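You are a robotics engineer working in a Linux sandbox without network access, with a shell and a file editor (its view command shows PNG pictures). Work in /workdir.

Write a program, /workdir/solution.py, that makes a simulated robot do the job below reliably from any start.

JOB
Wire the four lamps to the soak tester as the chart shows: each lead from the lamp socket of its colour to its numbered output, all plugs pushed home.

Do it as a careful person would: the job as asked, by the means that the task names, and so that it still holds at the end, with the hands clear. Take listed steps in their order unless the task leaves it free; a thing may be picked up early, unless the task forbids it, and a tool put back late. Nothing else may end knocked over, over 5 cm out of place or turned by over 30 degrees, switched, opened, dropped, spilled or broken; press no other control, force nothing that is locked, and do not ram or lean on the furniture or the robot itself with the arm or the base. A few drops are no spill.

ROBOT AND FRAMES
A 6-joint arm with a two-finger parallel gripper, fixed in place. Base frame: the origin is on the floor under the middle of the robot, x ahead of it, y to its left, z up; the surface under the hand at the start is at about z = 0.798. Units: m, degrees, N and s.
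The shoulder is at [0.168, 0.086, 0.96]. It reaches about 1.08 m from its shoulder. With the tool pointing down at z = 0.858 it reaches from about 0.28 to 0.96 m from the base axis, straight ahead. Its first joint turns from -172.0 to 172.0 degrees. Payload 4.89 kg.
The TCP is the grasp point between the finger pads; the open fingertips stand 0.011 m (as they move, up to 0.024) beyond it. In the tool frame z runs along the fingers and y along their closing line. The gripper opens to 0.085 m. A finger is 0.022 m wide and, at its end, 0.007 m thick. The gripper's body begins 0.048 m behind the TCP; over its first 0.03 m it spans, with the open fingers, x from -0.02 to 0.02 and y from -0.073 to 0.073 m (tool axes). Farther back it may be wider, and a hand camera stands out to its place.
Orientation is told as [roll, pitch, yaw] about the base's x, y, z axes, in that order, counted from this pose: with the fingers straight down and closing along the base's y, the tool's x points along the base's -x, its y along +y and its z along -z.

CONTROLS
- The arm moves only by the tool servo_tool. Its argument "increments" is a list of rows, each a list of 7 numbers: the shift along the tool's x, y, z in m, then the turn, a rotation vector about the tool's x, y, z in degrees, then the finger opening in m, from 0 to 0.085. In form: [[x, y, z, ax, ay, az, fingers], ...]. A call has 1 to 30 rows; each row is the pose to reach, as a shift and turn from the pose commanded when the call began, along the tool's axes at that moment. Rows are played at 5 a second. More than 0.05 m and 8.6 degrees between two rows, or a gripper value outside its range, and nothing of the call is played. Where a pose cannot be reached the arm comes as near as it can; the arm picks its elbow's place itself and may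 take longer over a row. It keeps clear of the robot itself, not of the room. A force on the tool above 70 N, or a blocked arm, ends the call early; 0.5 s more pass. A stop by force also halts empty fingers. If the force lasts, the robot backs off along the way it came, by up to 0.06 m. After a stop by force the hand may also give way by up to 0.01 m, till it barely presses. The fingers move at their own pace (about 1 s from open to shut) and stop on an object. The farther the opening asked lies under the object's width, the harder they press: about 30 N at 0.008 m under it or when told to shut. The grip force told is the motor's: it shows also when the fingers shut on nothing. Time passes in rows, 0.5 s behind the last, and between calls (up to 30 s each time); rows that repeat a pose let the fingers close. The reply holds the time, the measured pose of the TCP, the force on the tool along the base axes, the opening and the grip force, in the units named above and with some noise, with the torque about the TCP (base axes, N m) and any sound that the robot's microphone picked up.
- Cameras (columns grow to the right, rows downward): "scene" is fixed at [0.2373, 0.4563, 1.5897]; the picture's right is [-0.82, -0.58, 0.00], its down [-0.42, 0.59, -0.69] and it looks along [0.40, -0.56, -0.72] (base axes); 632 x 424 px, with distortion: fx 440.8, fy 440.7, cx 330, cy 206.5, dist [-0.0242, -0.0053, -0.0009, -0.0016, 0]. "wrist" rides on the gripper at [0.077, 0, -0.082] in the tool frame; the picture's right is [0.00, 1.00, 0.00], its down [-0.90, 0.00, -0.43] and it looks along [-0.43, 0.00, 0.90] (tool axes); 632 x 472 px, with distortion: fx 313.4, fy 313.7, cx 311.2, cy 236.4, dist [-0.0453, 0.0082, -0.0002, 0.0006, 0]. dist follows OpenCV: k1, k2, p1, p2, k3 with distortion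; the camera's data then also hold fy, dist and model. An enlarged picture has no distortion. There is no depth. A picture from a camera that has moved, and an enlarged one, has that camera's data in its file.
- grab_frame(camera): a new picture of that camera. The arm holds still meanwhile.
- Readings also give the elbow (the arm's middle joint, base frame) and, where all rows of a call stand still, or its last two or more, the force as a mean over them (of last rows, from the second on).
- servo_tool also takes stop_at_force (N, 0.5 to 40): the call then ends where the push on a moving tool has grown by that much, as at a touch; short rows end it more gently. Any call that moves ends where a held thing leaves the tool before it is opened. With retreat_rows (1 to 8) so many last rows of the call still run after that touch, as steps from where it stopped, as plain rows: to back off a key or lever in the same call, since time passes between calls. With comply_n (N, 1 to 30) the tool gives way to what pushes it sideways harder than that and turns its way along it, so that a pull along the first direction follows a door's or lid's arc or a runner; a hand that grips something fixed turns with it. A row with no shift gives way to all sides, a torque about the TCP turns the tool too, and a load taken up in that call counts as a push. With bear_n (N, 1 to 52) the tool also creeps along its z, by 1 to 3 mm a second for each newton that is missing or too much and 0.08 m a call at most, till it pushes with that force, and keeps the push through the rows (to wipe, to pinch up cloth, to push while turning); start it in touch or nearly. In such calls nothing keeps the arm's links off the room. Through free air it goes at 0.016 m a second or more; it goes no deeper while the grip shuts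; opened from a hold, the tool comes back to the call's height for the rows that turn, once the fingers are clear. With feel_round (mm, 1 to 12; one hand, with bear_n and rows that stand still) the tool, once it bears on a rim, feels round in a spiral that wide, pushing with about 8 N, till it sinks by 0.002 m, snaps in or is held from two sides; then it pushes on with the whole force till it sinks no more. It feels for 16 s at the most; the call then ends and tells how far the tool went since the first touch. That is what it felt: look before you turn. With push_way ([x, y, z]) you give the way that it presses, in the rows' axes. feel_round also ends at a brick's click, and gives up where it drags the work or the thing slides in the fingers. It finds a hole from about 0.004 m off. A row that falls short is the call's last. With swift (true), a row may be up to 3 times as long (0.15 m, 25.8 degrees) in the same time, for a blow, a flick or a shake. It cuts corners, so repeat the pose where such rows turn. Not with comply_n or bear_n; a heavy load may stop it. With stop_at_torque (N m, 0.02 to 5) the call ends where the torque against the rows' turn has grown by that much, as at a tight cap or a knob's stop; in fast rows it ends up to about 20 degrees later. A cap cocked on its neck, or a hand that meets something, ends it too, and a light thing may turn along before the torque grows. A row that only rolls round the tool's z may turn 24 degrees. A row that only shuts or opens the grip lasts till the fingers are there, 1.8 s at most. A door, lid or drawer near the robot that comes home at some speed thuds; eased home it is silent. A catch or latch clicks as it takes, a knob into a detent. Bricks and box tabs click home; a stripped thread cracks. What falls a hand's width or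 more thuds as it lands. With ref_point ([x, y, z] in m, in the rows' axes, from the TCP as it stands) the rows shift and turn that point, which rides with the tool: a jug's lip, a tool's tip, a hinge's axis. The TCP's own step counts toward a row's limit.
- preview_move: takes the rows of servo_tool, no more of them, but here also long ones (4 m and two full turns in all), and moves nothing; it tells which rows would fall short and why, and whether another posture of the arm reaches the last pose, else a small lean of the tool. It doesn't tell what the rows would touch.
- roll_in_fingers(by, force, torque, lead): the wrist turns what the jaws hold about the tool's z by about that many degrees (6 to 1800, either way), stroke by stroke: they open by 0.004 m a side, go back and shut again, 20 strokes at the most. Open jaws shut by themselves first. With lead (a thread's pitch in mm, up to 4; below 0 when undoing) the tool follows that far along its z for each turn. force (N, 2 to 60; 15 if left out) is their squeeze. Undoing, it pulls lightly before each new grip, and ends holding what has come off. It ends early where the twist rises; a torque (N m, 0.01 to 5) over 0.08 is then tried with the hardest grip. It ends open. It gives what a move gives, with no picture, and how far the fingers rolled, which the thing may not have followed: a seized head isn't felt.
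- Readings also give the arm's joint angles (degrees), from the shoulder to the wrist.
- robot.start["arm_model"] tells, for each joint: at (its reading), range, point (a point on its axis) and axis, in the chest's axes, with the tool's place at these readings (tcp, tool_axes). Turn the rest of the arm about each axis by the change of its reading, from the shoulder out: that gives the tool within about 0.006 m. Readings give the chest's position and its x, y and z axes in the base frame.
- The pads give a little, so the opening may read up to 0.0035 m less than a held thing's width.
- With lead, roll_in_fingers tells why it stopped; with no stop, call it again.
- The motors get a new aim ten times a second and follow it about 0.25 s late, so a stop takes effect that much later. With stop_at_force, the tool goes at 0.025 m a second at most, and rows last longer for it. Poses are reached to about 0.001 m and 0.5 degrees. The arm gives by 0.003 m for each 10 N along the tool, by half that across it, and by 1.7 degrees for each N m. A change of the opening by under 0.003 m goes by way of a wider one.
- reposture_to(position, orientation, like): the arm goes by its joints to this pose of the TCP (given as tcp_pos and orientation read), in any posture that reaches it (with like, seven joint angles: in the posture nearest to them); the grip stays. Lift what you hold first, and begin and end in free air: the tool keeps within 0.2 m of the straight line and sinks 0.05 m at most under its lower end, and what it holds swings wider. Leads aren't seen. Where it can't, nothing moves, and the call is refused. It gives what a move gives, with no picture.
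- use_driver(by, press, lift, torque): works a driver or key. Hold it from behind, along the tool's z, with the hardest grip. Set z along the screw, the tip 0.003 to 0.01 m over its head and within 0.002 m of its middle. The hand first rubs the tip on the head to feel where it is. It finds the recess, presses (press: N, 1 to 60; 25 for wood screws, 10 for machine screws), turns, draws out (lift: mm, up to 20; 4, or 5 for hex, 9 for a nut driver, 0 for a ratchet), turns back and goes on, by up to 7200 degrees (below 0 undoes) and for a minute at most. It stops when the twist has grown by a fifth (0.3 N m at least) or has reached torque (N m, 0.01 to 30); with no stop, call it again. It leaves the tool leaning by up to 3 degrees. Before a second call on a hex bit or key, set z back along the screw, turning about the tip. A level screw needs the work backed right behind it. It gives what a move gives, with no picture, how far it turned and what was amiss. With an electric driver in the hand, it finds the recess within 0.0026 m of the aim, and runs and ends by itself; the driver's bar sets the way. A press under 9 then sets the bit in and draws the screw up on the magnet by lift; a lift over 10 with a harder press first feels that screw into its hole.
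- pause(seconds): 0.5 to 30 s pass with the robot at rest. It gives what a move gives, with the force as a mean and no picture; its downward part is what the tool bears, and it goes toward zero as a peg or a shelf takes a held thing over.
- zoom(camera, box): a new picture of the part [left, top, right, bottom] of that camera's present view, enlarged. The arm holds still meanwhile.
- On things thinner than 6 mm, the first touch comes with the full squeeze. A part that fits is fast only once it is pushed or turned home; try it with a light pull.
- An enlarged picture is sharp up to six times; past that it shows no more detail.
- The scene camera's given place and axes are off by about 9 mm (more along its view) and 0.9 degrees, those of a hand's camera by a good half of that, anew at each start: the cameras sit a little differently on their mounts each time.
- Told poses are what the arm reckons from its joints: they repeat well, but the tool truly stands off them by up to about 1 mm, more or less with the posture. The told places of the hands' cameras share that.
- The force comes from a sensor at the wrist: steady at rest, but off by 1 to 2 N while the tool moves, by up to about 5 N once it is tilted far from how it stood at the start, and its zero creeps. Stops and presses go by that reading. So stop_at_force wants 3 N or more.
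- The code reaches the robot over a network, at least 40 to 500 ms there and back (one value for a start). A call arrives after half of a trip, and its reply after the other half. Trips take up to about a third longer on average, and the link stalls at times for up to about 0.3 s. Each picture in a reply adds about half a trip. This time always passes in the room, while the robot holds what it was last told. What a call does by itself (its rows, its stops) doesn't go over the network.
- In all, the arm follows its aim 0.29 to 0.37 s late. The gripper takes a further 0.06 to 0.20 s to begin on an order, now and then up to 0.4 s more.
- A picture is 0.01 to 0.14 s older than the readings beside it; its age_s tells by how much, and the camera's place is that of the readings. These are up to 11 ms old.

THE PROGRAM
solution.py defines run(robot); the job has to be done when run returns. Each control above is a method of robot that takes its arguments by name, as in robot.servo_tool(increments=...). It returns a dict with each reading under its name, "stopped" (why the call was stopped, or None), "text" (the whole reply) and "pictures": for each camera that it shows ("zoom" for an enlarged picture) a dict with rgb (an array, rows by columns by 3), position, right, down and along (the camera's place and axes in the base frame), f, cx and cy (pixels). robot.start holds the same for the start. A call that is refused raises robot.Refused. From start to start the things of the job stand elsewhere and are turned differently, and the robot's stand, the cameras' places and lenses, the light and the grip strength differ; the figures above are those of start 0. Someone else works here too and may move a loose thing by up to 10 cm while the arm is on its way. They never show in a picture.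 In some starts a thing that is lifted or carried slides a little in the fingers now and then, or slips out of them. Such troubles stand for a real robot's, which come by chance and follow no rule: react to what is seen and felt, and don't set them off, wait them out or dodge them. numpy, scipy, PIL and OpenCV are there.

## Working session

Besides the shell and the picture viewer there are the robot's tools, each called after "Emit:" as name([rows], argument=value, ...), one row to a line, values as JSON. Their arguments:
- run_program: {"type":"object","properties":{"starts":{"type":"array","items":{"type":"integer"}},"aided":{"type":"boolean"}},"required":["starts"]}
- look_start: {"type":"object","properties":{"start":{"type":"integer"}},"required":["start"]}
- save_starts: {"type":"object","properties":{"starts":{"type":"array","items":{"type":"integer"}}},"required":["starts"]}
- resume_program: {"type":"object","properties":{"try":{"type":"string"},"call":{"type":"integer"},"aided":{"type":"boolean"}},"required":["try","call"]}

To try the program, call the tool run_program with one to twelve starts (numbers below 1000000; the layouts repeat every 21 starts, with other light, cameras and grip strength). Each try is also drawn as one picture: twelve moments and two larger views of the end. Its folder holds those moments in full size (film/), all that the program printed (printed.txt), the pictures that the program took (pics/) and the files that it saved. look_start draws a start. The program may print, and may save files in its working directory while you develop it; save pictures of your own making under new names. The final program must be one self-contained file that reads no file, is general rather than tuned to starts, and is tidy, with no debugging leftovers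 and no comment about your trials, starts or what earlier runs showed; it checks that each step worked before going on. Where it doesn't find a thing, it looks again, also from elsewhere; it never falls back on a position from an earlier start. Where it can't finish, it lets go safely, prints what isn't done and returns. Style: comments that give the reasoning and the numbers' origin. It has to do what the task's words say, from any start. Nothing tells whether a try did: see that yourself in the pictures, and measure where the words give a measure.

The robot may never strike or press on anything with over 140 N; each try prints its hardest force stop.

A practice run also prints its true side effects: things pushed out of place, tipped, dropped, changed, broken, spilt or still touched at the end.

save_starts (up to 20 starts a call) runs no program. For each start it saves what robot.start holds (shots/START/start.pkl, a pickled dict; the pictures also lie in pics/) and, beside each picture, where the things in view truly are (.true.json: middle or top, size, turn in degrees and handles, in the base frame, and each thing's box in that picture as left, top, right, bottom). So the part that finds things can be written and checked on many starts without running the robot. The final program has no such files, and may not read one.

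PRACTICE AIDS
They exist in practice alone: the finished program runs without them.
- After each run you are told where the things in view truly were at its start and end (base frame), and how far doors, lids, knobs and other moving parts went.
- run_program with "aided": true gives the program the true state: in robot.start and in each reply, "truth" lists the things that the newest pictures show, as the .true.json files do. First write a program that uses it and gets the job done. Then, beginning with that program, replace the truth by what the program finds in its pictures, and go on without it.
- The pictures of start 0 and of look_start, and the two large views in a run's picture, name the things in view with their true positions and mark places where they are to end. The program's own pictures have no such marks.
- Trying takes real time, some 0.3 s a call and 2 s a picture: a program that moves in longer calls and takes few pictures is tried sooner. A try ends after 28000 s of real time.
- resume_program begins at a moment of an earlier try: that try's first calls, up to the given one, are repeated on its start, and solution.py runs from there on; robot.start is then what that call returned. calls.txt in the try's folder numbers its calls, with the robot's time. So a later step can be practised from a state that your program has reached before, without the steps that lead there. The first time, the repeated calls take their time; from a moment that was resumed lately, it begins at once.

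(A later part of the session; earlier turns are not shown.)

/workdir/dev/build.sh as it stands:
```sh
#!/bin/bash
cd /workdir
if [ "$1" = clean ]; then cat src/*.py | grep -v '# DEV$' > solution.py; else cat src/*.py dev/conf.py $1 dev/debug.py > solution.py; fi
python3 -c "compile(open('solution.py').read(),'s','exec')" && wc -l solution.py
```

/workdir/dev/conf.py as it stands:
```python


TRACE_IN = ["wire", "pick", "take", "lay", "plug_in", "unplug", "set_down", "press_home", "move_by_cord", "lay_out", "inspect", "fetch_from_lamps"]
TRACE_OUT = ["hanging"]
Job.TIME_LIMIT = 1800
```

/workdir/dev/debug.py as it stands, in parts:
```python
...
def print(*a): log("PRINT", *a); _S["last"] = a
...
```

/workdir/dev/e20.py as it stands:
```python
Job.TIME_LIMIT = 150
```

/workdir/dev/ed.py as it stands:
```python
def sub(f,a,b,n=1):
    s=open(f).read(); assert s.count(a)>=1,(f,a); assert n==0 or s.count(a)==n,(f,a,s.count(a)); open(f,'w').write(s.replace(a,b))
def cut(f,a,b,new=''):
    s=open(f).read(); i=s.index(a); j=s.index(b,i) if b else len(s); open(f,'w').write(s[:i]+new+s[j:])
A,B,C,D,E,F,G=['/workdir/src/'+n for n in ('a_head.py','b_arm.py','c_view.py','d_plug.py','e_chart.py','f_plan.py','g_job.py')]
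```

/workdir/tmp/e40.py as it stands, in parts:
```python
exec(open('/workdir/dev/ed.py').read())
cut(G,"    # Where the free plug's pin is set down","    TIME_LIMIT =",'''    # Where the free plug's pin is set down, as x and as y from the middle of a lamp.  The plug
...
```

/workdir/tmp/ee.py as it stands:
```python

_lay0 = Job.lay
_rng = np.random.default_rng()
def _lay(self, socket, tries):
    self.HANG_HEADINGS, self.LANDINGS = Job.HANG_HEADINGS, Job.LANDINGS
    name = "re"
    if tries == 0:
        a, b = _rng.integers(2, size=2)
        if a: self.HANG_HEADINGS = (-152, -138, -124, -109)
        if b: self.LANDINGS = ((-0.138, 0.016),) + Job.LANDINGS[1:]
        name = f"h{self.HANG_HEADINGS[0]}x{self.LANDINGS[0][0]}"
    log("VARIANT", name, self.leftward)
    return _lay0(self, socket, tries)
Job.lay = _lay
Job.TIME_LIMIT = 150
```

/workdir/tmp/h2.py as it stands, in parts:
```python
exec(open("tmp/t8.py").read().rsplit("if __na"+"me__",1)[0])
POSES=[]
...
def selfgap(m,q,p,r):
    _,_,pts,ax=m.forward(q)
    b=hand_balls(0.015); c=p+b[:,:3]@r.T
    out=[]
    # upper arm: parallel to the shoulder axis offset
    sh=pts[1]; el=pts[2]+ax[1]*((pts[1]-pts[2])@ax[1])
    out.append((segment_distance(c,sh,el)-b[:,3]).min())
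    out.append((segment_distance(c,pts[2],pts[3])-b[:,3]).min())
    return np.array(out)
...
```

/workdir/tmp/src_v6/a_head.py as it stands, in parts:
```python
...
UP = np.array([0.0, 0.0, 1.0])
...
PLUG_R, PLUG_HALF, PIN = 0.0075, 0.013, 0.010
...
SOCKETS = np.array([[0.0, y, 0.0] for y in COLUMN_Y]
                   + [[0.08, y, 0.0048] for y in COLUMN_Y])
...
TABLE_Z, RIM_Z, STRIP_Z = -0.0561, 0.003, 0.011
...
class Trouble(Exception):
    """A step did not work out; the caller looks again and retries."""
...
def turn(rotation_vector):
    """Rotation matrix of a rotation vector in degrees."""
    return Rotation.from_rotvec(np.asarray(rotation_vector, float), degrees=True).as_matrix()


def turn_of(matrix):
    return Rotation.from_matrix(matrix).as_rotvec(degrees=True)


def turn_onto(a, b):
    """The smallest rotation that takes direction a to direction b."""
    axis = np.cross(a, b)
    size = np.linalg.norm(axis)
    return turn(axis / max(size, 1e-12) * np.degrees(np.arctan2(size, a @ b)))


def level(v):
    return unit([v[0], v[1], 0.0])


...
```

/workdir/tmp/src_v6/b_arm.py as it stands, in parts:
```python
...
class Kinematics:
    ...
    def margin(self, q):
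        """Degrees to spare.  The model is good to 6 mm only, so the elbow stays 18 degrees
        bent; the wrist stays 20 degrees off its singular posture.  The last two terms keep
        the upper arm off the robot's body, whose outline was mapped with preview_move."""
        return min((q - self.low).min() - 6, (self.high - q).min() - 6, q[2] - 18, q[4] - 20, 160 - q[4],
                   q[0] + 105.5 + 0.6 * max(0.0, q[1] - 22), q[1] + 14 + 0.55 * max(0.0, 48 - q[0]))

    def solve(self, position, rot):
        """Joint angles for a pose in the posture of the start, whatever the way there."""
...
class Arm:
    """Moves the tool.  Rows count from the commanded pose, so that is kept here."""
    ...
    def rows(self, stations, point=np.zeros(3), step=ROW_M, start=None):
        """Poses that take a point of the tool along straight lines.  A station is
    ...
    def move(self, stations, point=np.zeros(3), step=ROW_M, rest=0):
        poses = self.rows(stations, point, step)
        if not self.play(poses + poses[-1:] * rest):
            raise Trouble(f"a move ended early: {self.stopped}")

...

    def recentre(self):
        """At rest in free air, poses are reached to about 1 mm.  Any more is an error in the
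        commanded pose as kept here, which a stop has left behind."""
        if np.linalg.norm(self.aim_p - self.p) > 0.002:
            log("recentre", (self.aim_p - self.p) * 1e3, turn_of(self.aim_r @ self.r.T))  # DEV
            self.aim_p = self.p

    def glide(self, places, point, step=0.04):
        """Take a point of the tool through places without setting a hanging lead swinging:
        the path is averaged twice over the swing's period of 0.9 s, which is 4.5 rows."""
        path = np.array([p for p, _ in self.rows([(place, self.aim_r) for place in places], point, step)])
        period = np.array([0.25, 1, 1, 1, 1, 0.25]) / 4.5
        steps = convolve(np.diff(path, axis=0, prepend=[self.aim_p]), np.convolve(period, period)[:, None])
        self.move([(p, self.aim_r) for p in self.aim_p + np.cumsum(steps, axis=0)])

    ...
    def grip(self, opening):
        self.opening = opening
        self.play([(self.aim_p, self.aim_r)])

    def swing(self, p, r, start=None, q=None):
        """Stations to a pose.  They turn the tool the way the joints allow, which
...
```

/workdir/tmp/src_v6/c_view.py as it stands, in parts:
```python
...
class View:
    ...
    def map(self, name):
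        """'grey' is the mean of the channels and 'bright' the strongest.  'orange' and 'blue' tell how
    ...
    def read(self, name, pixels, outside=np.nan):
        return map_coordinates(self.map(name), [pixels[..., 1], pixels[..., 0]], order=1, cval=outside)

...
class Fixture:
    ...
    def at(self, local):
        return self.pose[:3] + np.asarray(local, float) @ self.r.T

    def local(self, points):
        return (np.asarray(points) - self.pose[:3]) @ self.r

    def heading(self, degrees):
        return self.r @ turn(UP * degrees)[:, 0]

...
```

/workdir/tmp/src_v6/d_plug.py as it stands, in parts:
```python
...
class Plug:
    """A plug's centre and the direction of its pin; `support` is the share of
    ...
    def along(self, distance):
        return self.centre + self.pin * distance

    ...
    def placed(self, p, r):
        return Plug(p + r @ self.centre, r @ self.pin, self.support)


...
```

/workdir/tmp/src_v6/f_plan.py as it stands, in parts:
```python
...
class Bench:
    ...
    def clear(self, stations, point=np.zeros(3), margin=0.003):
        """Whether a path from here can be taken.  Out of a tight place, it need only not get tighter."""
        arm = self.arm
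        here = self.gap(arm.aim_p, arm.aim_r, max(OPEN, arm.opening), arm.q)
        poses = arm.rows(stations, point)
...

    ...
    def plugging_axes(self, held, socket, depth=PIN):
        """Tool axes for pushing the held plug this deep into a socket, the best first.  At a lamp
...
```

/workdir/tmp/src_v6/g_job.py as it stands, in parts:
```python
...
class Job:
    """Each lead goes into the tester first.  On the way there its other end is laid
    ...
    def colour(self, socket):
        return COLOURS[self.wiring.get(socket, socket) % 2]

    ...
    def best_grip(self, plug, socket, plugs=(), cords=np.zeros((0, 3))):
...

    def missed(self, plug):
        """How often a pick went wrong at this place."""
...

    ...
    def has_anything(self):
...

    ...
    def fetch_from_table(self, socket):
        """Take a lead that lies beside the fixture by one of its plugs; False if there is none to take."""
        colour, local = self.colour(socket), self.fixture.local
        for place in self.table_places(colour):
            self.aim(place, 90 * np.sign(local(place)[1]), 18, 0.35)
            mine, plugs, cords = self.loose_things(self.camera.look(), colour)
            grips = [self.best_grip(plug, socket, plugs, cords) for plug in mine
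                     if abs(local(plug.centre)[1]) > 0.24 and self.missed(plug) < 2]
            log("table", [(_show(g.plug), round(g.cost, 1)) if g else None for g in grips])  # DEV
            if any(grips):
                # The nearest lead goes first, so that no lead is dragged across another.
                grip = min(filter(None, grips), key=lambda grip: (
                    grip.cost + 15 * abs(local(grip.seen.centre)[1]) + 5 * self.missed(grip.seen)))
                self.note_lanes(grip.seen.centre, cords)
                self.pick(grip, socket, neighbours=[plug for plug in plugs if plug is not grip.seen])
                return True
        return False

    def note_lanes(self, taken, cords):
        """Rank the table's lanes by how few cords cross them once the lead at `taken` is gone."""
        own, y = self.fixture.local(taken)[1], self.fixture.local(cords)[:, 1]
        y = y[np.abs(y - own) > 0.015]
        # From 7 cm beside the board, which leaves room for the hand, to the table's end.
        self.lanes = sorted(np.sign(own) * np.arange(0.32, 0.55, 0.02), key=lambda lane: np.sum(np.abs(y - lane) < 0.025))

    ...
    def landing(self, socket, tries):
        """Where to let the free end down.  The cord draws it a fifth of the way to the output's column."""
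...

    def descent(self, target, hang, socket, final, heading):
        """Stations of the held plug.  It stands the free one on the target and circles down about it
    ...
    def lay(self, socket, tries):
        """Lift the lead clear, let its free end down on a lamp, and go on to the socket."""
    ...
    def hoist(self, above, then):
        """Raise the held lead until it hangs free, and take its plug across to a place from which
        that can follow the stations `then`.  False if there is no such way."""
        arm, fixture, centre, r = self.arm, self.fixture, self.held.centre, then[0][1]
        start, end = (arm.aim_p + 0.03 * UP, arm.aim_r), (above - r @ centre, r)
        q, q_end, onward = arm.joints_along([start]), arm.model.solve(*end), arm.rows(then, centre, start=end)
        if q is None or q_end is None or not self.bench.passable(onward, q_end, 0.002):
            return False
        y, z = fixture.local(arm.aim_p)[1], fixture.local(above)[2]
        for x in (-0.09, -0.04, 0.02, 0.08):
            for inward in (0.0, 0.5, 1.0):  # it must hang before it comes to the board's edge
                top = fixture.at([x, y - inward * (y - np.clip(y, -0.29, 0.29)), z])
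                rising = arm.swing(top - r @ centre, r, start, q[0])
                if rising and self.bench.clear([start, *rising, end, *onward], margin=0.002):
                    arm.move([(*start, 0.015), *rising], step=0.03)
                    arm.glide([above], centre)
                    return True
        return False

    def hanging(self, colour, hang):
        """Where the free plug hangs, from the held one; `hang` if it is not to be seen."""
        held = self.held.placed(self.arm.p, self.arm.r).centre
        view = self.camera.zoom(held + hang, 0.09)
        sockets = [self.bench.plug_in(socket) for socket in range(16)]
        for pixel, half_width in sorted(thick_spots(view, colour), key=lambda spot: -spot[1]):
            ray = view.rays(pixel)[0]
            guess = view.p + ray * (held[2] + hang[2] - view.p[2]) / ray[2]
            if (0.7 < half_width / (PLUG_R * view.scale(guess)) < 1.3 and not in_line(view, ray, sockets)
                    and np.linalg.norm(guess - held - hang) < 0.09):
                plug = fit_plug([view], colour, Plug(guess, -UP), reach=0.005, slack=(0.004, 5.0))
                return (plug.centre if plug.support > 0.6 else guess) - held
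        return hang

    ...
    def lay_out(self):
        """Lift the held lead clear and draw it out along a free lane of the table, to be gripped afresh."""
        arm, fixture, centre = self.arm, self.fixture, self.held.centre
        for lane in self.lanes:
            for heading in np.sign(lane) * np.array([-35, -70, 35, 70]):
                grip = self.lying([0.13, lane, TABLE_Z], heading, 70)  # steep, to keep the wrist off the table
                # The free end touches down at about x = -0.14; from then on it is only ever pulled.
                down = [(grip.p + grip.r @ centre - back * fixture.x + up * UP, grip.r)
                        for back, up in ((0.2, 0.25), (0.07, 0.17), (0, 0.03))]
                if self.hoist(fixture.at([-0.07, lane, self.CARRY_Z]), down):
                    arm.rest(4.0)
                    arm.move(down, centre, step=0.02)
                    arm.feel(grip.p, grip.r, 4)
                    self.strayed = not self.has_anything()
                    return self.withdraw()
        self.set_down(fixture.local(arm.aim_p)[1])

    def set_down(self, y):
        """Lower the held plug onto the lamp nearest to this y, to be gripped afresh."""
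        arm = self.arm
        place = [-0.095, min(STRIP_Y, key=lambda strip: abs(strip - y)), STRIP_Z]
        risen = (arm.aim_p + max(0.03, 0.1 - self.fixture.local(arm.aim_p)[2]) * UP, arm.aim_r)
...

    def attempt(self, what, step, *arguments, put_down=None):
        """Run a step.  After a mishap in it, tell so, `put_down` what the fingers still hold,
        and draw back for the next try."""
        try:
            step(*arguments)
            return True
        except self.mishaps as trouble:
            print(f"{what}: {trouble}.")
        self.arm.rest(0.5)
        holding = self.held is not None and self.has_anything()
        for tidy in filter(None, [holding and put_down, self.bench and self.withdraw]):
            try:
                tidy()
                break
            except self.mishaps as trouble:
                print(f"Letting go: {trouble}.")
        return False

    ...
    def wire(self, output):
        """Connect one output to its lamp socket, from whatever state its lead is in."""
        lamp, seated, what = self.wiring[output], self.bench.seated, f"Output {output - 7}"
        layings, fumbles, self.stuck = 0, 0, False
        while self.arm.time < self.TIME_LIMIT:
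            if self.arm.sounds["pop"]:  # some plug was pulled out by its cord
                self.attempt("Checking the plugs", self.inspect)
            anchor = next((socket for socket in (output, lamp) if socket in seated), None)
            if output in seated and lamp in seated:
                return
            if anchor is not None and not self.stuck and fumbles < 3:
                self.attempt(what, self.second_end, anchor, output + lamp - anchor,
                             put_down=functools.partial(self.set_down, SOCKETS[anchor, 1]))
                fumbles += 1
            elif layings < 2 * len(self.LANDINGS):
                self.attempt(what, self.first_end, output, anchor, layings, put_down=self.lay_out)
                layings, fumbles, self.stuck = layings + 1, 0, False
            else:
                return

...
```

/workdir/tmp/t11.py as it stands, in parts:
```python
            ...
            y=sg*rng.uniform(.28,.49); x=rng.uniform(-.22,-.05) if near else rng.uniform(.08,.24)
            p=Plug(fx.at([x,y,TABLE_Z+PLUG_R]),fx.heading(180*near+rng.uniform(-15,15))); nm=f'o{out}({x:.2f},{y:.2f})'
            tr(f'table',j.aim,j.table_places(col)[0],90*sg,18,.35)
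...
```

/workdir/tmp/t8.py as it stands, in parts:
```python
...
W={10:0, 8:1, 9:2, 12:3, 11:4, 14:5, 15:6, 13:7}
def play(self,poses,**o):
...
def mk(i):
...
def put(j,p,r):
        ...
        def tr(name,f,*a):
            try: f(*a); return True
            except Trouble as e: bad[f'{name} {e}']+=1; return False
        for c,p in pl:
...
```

View /workdir/tmp/m.png

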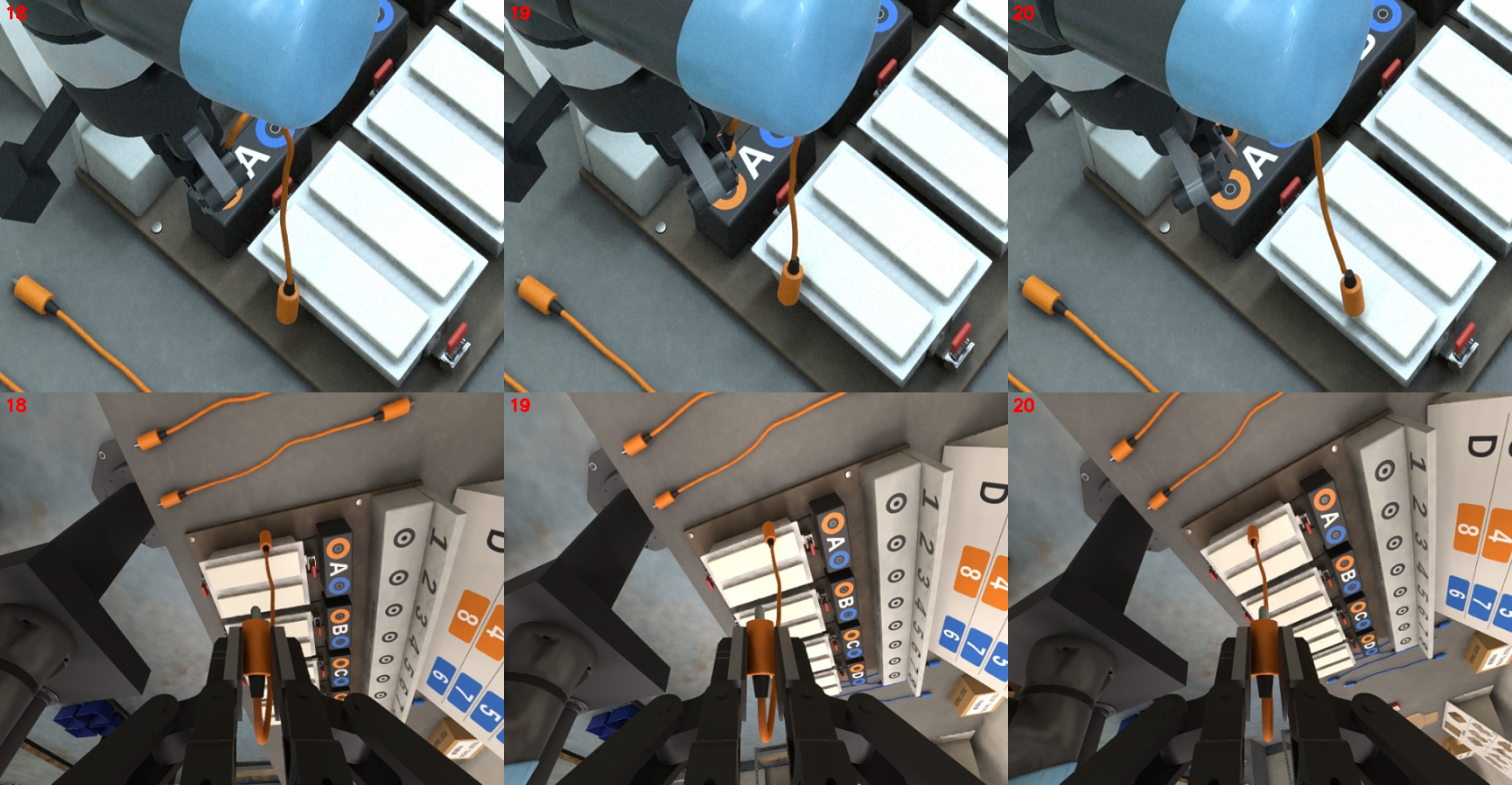

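```bash
cd /workdir; cat > tmp/e41.py <<'E'
exec(open('/workdir/dev/ed.py').read())
cut(G,"        y, z = fixture.local(arm.aim_p)[1], fixture.local(above)[2]","    def hanging(",'''        plug, z = self.held.placed(arm.aim_p, arm.aim_r), fixture.local(above)[2]
        y, spin, over = fixture.local(plug.centre)[1], 0.0, -0.09
        if abs(plug.pin[2]) < 0.7:
            # A lead that lies stretched out is lifted over its free end, and turned only when it hangs.
            # So that end is neither dragged nor swung against the board.  The wrist has room to the left.
            spin = (turn_of(turn_onto(level(r @ self.held.pin), level(plug.pin)))[2] + 90) % 360 - 90
            over = min(0.1, fixture.local(plug.along(-0.24))[0])
        # On the table it stays 6 cm beside the board, but may have to come in for the arm's reach.
        lanes = [y] if abs(y) < 0.25 else np.sign(y) * np.arange(max(abs(y), 0.31), 0.309, -0.06)
        for x, share, lane in itertools.product((-0.09, -0.04, 0.02, 0.08), (1, 0.6, 0), lanes):
            top, *turning = [(fixture.at([x + t * max(0.0, over - x) * self.OVER, lane, z]), turn(UP * t * spin) @ r)
                             for t in np.linspace(share, 0, 4)]
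            top = (top[0] - top[1] @ centre, top[1])
            rising, turning = arm.swing(*top, start, q[0]), arm.rows(turning, centre, start=top)
            if rising and self.bench.clear([start, *rising, *turning, end, *onward], margin=0.002):
                log("hoist", x, share, round(lane - y, 3), round(spin), round(over, 2))  # DEV
                arm.lift([start, *rising])
                arm.move(turning)
                arm.glide([above], centre)
                return True
        return False

    OVER = 1

''')
sub(B,'''    def recentre(self):''','''    def lift(self, stations):
        """Follow the stations slowly, and give slack again if what the tool holds is held back.  A lead
        weighs next to nothing, but the force reading wanders by up to 7 N as the tool tilts."""
        poses = self.rows(stations, step=0.025)
        if not self.play(poses, stop_at_force=12):
            reached = np.argmin([np.linalg.norm(p - self.p) for p, _ in poses])
            self.move(poses[:reached + 1][::-1][:5])
            raise Trouble("the lead is caught on something")

    def recentre(self):''')
sub(G,'''        self.set_down(fixture.local(arm.aim_p)[1])

    def set_down(self, y):
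        """Lower the held plug onto the lamp nearest to this y, to be gripped afresh."""
        arm = self.arm
''','''        raise Trouble("no clear way to a free lane")

    def set_down(self, y=None):
        """Lower the held plug onto the lamp nearest to this y, or to the hand, to be gripped afresh."""
        arm = self.arm
        y = self.fixture.local(arm.aim_p)[1] if y is None else y
''')
cut(G,"    def attempt(self, what","        try:\n            step(",'''    def attempt(self, what, step, *arguments, put_down=()):
        """Run a step.  After a mishap in it, tell so, put down what the fingers still hold in the
        first of the given ways that works, and draw back for the next try."""
''')
sub(G,'''        holding = self.held is not None and self.has_anything()
        for tidy in filter(None, [holding and put_down, self.bench and self.withdraw]):
            try:
                tidy()
''','''        for tidy in [*put_down, self.withdraw] if self.bench else []:
            try:
                (tidy if self.held is not None and self.has_anything() else self.withdraw)()
''')
sub(G,"put_down=functools.partial(self.set_down, SOCKETS[anchor, 1]))","put_down=[functools.partial(self.set_down, SOCKETS[anchor, 1])])")
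sub(G,"put_down=self.lay_out)","put_down=[self.lay_out, self.set_down])")
E
python3 tmp/e41.py
cat > tmp/t14.py <<'E'
exec(open("tmp/t8.py").read().rsplit("if __na"+"me__",1)[0])
Arm.feel=lambda s,p,r,f: not s.play(s.rows([(p,r)]))
Job.has_anything=lambda s:True
LOG=[]
def log(*a): LOG.append(a)
for i in map(int,sys.argv[1:]):
    j,pl=mk(i); fx=j.fixture; t=time.time(); bad=Counter(); n=0; tl=[]
    def tr(name,f,*a):
        try: f(*a); return True
        except Trouble as e: bad[f'{name} {e}']+=1; return False
    rng=np.random.default_rng(i); st=Counter()
    for out in range(15,7,-1):
        j.bench.seated={s for o in range(out+1,16) for s in (o,W[o])}
        col=j.colour(out); sg=1 if col=='orange' else -1
        for near in (1,0):
            y=sg*rng.uniform(.28,.49); x=rng.uniform(-.22,-.05) if near else rng.uniform(.08,.24)
            p=Plug(fx.at([x,y,TABLE_Z+PLUG_R]),fx.heading(180*near+rng.uniform(-15,15))); nm=f'o{out}({x:.2f},{y:.2f})'
            g=j.best_grip(p,out)
            if g is None: bad[nm+' nogrip']+=1; continue
            put(j,g.p,g.r); j.held=g.held; j.arm.opening=0; LOG.clear(); t0=time.time()
            if tr(nm+' lay',j.lay,out,0):
                h=[l for l in LOG if l[0]=='hoist'][0]; la=[l for l in LOG if l[0]=='laying'][0]
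                st[('near' if near else 'far',col[0],h[1],h[2],la[1],la[2])]+=1; tl.append(time.time()-t0)
                if out in (15,14):
                    put(j,g.p,g.r); j.lanes=list(sg*np.arange(.32,.55,.02)); tr(nm+' layout',j.lay_out)
    print(i,round(time.time()-t),'lay t',np.round([np.median(tl),max(tl)],1),dict(bad),sorted(st.items()),flush=True)
E
(python3 tmp/t14.py 0 3 9 12 > tmp/oa.txt 2>&1 &  python3 tmp/t14.py 6 10 16 17 > tmp/ob.txt 2>&1; wait); cat tmp/oa.txt tmp/ob.txt
```

```text
0 3 lay t [0.1 0.2] {'o15(0.21,0.28) nogrip': 1} [(('far', 'b', -0.09, 1, 0, -124), 4), (('far', 'o', -0.09, 0.6, 0, -124), 1), (('far', 'o', -0.09, 1, 0, -124), 2), (('near', 'b', -0.09, 0.6, 0, -124), 4), (('near', 'o', -0.09, 1, 0, -124), 4)]
3 4 lay t [0.1 0.4] {} [(('far', 'b', -0.09, 1, 0, -124), 4), (('far', 'o', -0.09, 0.6, 0, -124), 1), (('far', 'o', -0.04, 1, 0, -124), 2), (('far', 'o', 0.08, 1, 0, -124), 1), (('near', 'b', -0.09, 0.6, 0, -124), 4), (('near', 'o', -0.09, 1, 0, -124), 4)]
9 4 lay t [0.1 0.2] {'o14(-0.06,-0.46) nogrip': 1} [(('far', 'b', -0.09, 1, 0, -124), 4), (('far', 'o', -0.09, 0, 0, -124), 1), (('far', 'o', -0.09, 0.6, 0, -124), 1), (('far', 'o', -0.09, 1, 0, -124), 2), (('near', 'b', -0.09, 0.6, 0, -124), 3), (('near', 'o', -0.09, 1, 0, -124), 4)]
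12 3 lay t [0.1 0.4] {} [(('far', 'b', -0.09, 1, 0, -124), 4), (('far', 'o', -0.09, 1, 0, -124), 2), (('far', 'o', -0.04, 0, 0, -124), 1), (('far', 'o', 0.02, 1, 0, -124), 1), (('near', 'b', -0.09, 0.6, 0, -124), 4), (('near', 'o', -0.09, 1, 0, -124), 4)]
6 4 lay t [0.1 0.5] {} [(('far', 'b', -0.09, 1, 0, -124), 4), (('far', 'o', -0.09, 0.6, 0, -124), 1), (('far', 'o', -0.09, 1, 0, -109), 1), (('far', 'o', -0.04, 1, 0, -109), 1), (('far', 'o', 0.02, 1, 0, -124), 1), (('near', 'b', -0.09, 0.6, 0, -124), 4), (('near', 'o', -0.09, 1, 0, -124), 3), (('near', 'o', 0.02, 1, 0, -124), 1)]
10 3 lay t [0.1 0.3] {'o8(-0.19,-0.35) lay MOCK unreachable': 1, 'o8(0.17,-0.37) lay MOCK unreachable': 1} [(('far', 'b', -0.09, 1, 0, -124), 3), (('far', 'o', -0.09, 0, 0, -124), 1), (('far', 'o', -0.04, 0, 0, -124), 2), (('far', 'o', 0.02, 1, 0, -124), 1), (('near', 'b', -0.09, 0.6, 0, -124), 3), (('near', 'o', -0.09, 0, 0, -124), 3), (('near', 'o', -0.04, 1, 0, -124), 1)]
16 4 lay t [0.1 0.4] {} [(('far', 'b', -0.09, 1, 0, -124), 4), (('far', 'o', -0.09, 0.6, 0, -124), 1), (('far', 'o', -0.04, 1, 0, -109), 1), (('far', 'o', 0.02, 1, 0, -124), 1), (('far', 'o', 0.08, 0, 0, -124), 1), (('near', 'b', -0.09, 0, 0, -124), 4), (('near', 'o', -0.09, 1, 0, -124), 4)]
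17 4 lay t [0.1 0.4] {} [(('far', 'b', -0.09, 1, 0, -124), 4), (('far', 'o', -0.04, 0, 0, -124), 1), (('far', 'o', -0.04, 1, 0, -109), 1), (('far', 'o', 0.02, 0, 0, -124), 1), (('far', 'o', 0.02, 1, 0, -109), 1), (('near', 'b', -0.09, 0.6, 0, -124), 3), (('near', 'b', -0.09, 1, 0, -124), 1), (('near', 'o', -0.09, 1, 0, -124), 1), (('near', 'o', -0.04, 1, 0, -124), 1), (('near', 'o', 0.02, 1, 0, -124), 2)]
```

```bash
cd /workdir; cat > tmp/t15.py <<'E'
exec(open("tmp/t8.py").read().rsplit("if __na"+"me__",1)[0])
import traceback
log=print
for i,out,x,y,hd in ((0,14,-.12,-.33,180),(16,14,-.12,-.33,180),(10,15,-.12,.33,180),(10,8,-.19,-.35,180)):
    j,pl=mk(i); fx=j.fixture; m=j.arm.model
    print('layout',i,fx.pose,'shoulder',fx.local(m.points[0]))
    g=j.best_grip(Plug(fx.at([x,y,TABLE_Z+PLUG_R]),fx.heading(hd)),out)
    put(j,g.p,g.r); j.held=g.held; j.arm.opening=0; print('q pick',j.arm.q.round())
    final=j.plugging_axes(out)[0]; tg=j.landing(out,0)
    r=j.descent(tg,np.array([-.05,-.02,-.21]),out,final,-124)[0][1]
    for t in (1,.8,.6,.4,.2,0):
        rr=turn(UP*180*t)@r; 
        for xx in (-.09+t*.19,-.09):
            q=m.solve(fx.at([xx,y,.3])-rr@g.held.centre,rr)
            print('  ',t,round(xx,2),None if q is None else (q.round(),round(m.margin(q))),end='')
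        print()
    try: j.lay(out,0)
    except Trouble: traceback.print_exc(limit=3)
E
python3 tmp/t15.py 2>&1
```

```text
Traceback (most recent call last):
  File "/workdir/tmp/t15.py", line 17, in <module>
    try: j.lay(out,0)
         ~~~~~^^^^^^^
  File "/workdir/src/g_job.py", line 364, in lay
    if self.hoist(np.r_[stations[0][0][:2], fixture.pose[2] + self.CARRY_Z], stations):
       ~~~~~~~~~~^^^^^^^^^^^^^^^^^^^^^^^^^^^^^^^^^^^^^^^^^^^^^^^^^^^^^^^^^^^^^^^^^^^^^
  File "/workdir/src/g_job.py", line 406, in hoist
    arm.glide([above], centre)
    ~~~~~~~~~^^^^^^^^^^^^^^^^^
Trouble: MOCK unreachable
layout 0 [ 0.5949 -0.2543  0.7954  0.    ] shoulder [-0.535   0.2544  0.1645]
q pick [-53.  68.  44.  76. 127. -40.]
   1 0.1 None   1 -0.09 None
   0.8 0.06 None   0.8 -0.09 None
   0.6 0.02 (array([-66.,  42.,  40.,  79.,  60., -42.]), 22)   0.6 -0.09 (array([-74.,  32.,  56.,  80.,  60., -51.]), 37)
   0.4 -0.01 (array([-67.,  26.,  71., 113.,  64.,  -2.]), 41)   0.4 -0.09 (array([-73.,  20.,  78., 111.,  62.,  -9.]), 32)
   0.2 -0.05 (array([-64.,  19.,  84., 132.,  79.,  35.]), 41)   0.2 -0.09 (array([-68.,  16.,  88., 132.,  77.,  32.]), 38)
   0 -0.09 (array([-60.,  18.,  85., 133.,  99.,  71.]), 46)   0 -0.09 (array([-60.,  18.,  85., 133.,  99.,  71.]), 46)
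hoist -0.09 0.6 0.0 176 0.1
laying 0 -124 [ 0.3214 -0.5567 -0.766 ]
layout 16 [  0.3131  -0.4647   0.7954 -45.    ] shoulder [-0.5075  0.1497  0.1646]
q pick [-94.  55.  70.  87. 126. -37.]
   1 0.1 None   1 -0.09 (array([-109.,   41.,   36.,   47.,   83., -113.]), 7)
   0.8 0.06 (array([-104.,   46.,   30.,   56.,   65.,  -75.]), 12)   0.8 -0.09 None
   0.6 0.02 None   0.6 -0.09 None
   0.4 -0.01 None   0.4 -0.09 None
   0.2 -0.05 None   0.2 -0.09 None
   0 -0.09 (array([-101.,    6.,  101.,  135.,  101.,   74.]), 4)   0 -0.09 (array([-101.,    6.,  101.,  135.,  101.,   74.]), 4)
hoist -0.09 0 0.0 176 0.1
laying 0 -124 [ 0.3214 -0.5567 -0.766 ]
layout 10 [ 0.5344  0.2382  0.7954 45.    ] shoulder [-0.5038  0.167   0.1646]
q pick [ 48.  39. 100.  89.  88.   2.]
   1 0.1 (array([ 32.,  16.,  80.,  81.,  53., -63.]), 33)   1 -0.09 (array([ 26., -10., 107.,  78.,  55., -70.]), 16)
   0.8 0.06 (array([ 31.,  -2., 108., 118.,  52., -19.]), 22)   0.8 -0.09 (array([ 24., -26., 124., 105.,  51., -28.]), 1)
   0.6 0.02 (array([ 39., -12., 122., 145.,  71.,  27.]), 7)   0.6 -0.09 None
   0.4 -0.01 (array([ 56., -12., 123., 148., 104.,  69.]), 2)   0.4 -0.09 None
   0.2 -0.05 (array([ 68.,  -6., 113., 122., 127., 117.]), 8)   0.2 -0.09 (array([ 70., -11., 116., 119., 127., 119.]), 3)
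   0 -0.09 (array([ 70.,   2.,  97.,  84., 127., 164.]), 5)   0 -0.09 (array([ 70.,   2.,  97.,  84., 127., 164.]), 5)
hoist -0.09 0 0.0 193 0.1
laying 0 -124 [ 0.3214 -0.5567 -0.766 ]
layout 10 [ 0.5344  0.2382  0.7954 45.    ] shoulder [-0.5038  0.167   0.1646]
q pick [-11.  51.  78.  96. 129. -43.]
   1 0.1 None   1 -0.09 (array([ -21.,   48.,   23.,   41.,   84., -115.]), 5)
   0.8 0.06 None   0.8 -0.09 (array([-26.,  34.,  48.,  59.,  70., -87.]), 30)
   0.6 0.02 (array([-21.,  29.,  61.,  87.,  60., -42.]), 40)   0.6 -0.09 (array([-30.,  20.,  73.,  84.,  61., -53.]), 41)
   0.4 -0.01 (array([-22.,  16.,  85., 117.,  63.,  -3.]), 43)   0.4 -0.09 (array([-29.,  10.,  91., 114.,  62., -11.]), 42)
   0.2 -0.05 (array([-19.,   9.,  96., 134.,  79.,  35.]), 59)   0.2 -0.09 (array([-23.,   6., 100., 134.,  77.,  32.]), 57)
   0 -0.09 (array([-14.,   9.,  97., 135., 100.,  71.]), 57)   0 -0.09 (array([-14.,   9.,  97., 135., 100.,  71.]), 57)
hoist -0.04 0.6 0.0 176 0.05
```

```bash
cd /workdir; cat > tmp/e42.py <<'E'
exec(open('/workdir/dev/ed.py').read())
sub(G," * self.OVER, lane",", lane")
sub(G,"    OVER = 1\n","    BEYOND = 0\n")
sub(G,"level(plug.pin)))[2] + 90) % 360 - 90\n","level(plug.pin)))[2] + 90) % 360 - 90 + self.BEYOND\n")
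sub(G,"(1, 0.6, 0), lanes)","(1, 0.8, 0.6, 0), lanes)")
cut(G,"                # The nearest lead goes first","                self.note_lanes(grip.seen",'''                grip = min(filter(None, grips), key=self.drawback)
''')
sub(G,'''    def note_lanes(self''','''    def drawback(self, grip):
        """What speaks against a grip on the table.  The nearest lead goes first, so that none is drawn
        across another.  Lifting suits the wrist best by the near plug at +y and by the far plug at -y."""
        y = self.fixture.local(grip.seen.centre)[1]
        awkward = y * (grip.seen.pin @ self.fixture.x) > 0
        return grip.cost + 15 * abs(y) + 2.5 * awkward + 5 * self.missed(grip.seen)

    def note_lanes(self''')
E
python3 tmp/e42.py
cat > dev/e19.py <<'E'

_lay0 = Job.lay
_rng = np.random.default_rng()
def _lay(self, socket, tries):
    self.HANG_HEADINGS, self.BEYOND = Job.HANG_HEADINGS, 0
    name = "re"
    if abs((self.arm.aim_r @ self.held.pin)[2]) < 0.7:
        a, b = _rng.integers(2, size=2)
        if a: self.HANG_HEADINGS = (-139, -124, -109)
        if b: self.BEYOND = 25
        name = f"h{self.HANG_HEADINGS[0]}b{self.BEYOND}"
    log("VARIANT", name, self.leftward)
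    return _lay0(self, socket, tries)
Job.lay = _lay
E
python3 tmp/t14.py 0 16; cat dev/e19.py dev/e20.py > tmp/ee.py; sed -i 's/= 150/= 110/' tmp/ee.py; dev/build.sh tmp/ee.py
```

```text
0 3 lay t [0.1 0.2] {'o15(0.21,0.28) nogrip': 1} [(('far', 'b', -0.09, 1, 0, -124), 4), (('far', 'o', -0.09, 0.6, 0, -124), 1), (('far', 'o', -0.09, 1, 0, -124), 2), (('near', 'b', -0.09, 0.6, 0, -124), 4), (('near', 'o', -0.09, 1, 0, -124), 4)]
16 4 lay t [0.1 0.5] {} [(('far', 'b', -0.09, 1, 0, -124), 4), (('far', 'o', -0.09, 0.8, 0, -124), 1), (('far', 'o', -0.04, 1, 0, -109), 1), (('far', 'o', 0.02, 1, 0, -124), 1), (('far', 'o', 0.08, 0, 0, -124), 1), (('near', 'b', -0.09, 0, 0, -124), 4), (('near', 'o', -0.09, 1, 0, -124), 4)]
1964 solution.py
```

Emit:
run_program(starts=[33,21], aided=true)

```text
start 33: the program ran to its end; ended at 135 s after 78 calls; force stops 0; side effects: none; picture: runs/035_start33/film.png
truly, at the start (base frame, m): orange test lead middle [0.634, 0.15, 0.743]; orange plug middle [0.489, 0.126, 0.747], turned -81.0 degrees; orange plug middle [0.779, 0.173, 0.747], turned -81.0 degrees; blue test lead middle [0.654, -0.458, 0.743]; blue plug middle [0.509, -0.444, 0.747], turned -100.0 degrees; blue plug middle [0.8, -0.465, 0.747], turned -95.0 degrees; orange test lead middle [0.53, 0.163, 0.743]; orange plug middle [0.387, 0.147, 0.747], turned -83.0 degrees; orange plug middle [0.673, 0.18, 0.747], turned -83.0 degrees; blue test lead middle [0.534, -0.486, 0.743]; blue plug middle [0.392, -0.467, 0.748], turned -99.0 degrees; blue plug middle [0.677, -0.503, 0.748], turned -97.0 degrees; orange test lead middle [0.537, 0.228, 0.743]; orange plug middle [0.391, 0.217, 0.747], turned -86.0 degrees; orange plug middle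 [0.684, 0.237, 0.747], turned -86.0 degrees; blue test lead middle [0.613, -0.534, 0.743]
truly, at the end (base frame, m): orange test lead middle [0.627, -0.376, 0.864]; orange plug middle [0.675, -0.37, 0.813], turned -139.0 degrees; orange plug middle [0.595, -0.31, 0.808], turned 82.0 degrees; blue test lead middle [0.654, -0.458, 0.743]; blue plug middle [0.509, -0.444, 0.747], turned -100.0 degrees; blue plug middle [0.8, -0.465, 0.747], turned -95.0 degrees; orange test lead middle [0.53, 0.163, 0.743]; orange plug middle [0.388, 0.146, 0.748], turned -83.0 degrees; orange plug middle [0.673, 0.179, 0.748], turned -83.0 degrees; blue test lead middle [0.534, -0.486, 0.743]; blue plug middle [0.392, -0.467, 0.748], turned -99.0 degrees; blue plug middle [0.677, -0.503, 0.748], turned -97.0 degrees; orange test lead middle [0.537, 0.228, 0.743]; orange plug middle [0.391, 0.217, 0.747], turned -86.0 degrees; orange plug middle [0.684, 0.237, 0.747], turned -86.0 degrees; blue test lead middle [0.613, -0.534, 0.743]
Not done: lamp D, blue lead, to output 6.

start 21: the program ran to its end; ended at 138 s after 76 calls; force stops 0; side effects: none; picture: runs/035_start21/film.png
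truly, at the start (base frame, m): orange test lead middle [0.624, 0.036, 0.743]; orange plug middle [0.477, 0.023, 0.747], turned -79.0 degrees; orange plug middle [0.77, 0.027, 0.747], turned -95.0 degrees; blue test lead middle [0.605, -0.558, 0.743]; blue plug middle [0.458, -0.551, 0.747], turned -93.0 degrees; blue plug middle [0.751, -0.565, 0.747], turned -95.0 degrees; orange test lead middle [0.532, 0.064, 0.743]; orange plug middle [0.388, 0.059, 0.747], turned -87.0 degrees; orange plug middle [0.676, 0.066, 0.747], turned -89.0 degrees; blue test lead middle [0.663, -0.628, 0.743]; blue plug middle [0.52, -0.61, 0.747], turned -97.0 degrees; blue plug middle [0.806, -0.644, 0.747], turned -95.0 degrees; orange test lead middle [0.54, 0.122, 0.743]; orange plug middle [0.394, 0.115, 0.747], turned -88.0 degrees; orange plug middle [0.687, 0.127, 0.747], turned -88.0 degrees; blue test lead middle [0.571, -0.627, 0.745]
truly, at the end (base frame, m): orange test lead middle [0.624, -0.476, 0.865]; orange plug middle [0.675, -0.47, 0.813], turned -140.0 degrees; orange plug middle [0.595, -0.41, 0.808], turned 76.0 degrees; blue test lead middle [0.605, -0.558, 0.743]; blue plug middle [0.458, -0.551, 0.747], turned -93.0 degrees; blue plug middle [0.751, -0.565, 0.747], turned -95.0 degrees; orange test lead middle [0.532, 0.064, 0.743]; orange plug middle [0.388, 0.059, 0.747], turned -87.0 degrees; orange plug middle [0.676, 0.066, 0.747], turned -89.0 degrees; blue test lead middle [0.663, -0.628, 0.743]; blue plug middle [0.52, -0.61, 0.747], turned -97.0 degrees; blue plug middle [0.806, -0.644, 0.747], turned -95.0 degrees; orange test lead middle [0.54, 0.122, 0.743]; orange plug middle [0.394, 0.115, 0.747], turned -88.0 degrees; orange plug middle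 [0.687, 0.127, 0.747], turned -88.0 degrees; blue test lead middle [0.571, -0.627, 0.745]
Not done: lamp D, blue lead, to output 6.
```

```bash
cd /workdir; ls dev src; cat dev/e19.py; cat dev/build.sh; wc -l src/*; ls runs | tail -3
```

```text
dev:
base.py
brief.sh
build.sh
conf.py
debug.py
e1.py
e10.py
e11.py
e12.py
e13.py
e14.py
e15.py
e16.py
e17.py
e18.py
e19.py
e2.py
e20.py
e21.py
e22.py
e3.py
e4.py
e5.py
e6.py
e7.py
e8.py
e9.py
ed.py
ev.sh
land.py
lib.py
lint.py
mont.py
pics.py
sum.sh

src:
a_head.py
b_arm.py
c_view.py
d_plug.py
e_chart.py
f_plan.py
g_job.py

_lay0 = Job.lay
_rng = np.random.default_rng()
def _lay(self, socket, tries):
    self.HANG_HEADINGS, self.BEYOND = Job.HANG_HEADINGS, 0
    name = "re"
    if abs((self.arm.aim_r @ self.held.pin)[2]) < 0.7:
        a, b = _rng.integers(2, size=2)
        if a: self.HANG_HEADINGS = (-139, -124, -109)
        if b: self.BEYOND = 25
        name = f"h{self.HANG_HEADINGS[0]}b{self.BEYOND}"
    log("VARIANT", name, self.leftward)
    return _lay0(self, socket, tries)
Job.lay = _lay
#!/bin/bash
cd /workdir
if [ "$1" = clean ]; then cat src/*.py | grep -v '# DEV$' > solution.py; else cat src/*.py dev/conf.py $1 dev/debug.py > solution.py; fi
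python3 -c "compile(open('solution.py').read(),'s','exec')" && wc -l solution.py
    83 src/a_head.py
   243 src/b_arm.py
   278 src/c_view.py
   281 src/d_plug.py
    72 src/e_chart.py
   178 src/f_plan.py
   746 src/g_job.py
  1881 total
034_start33
035_start21
035_start33
```

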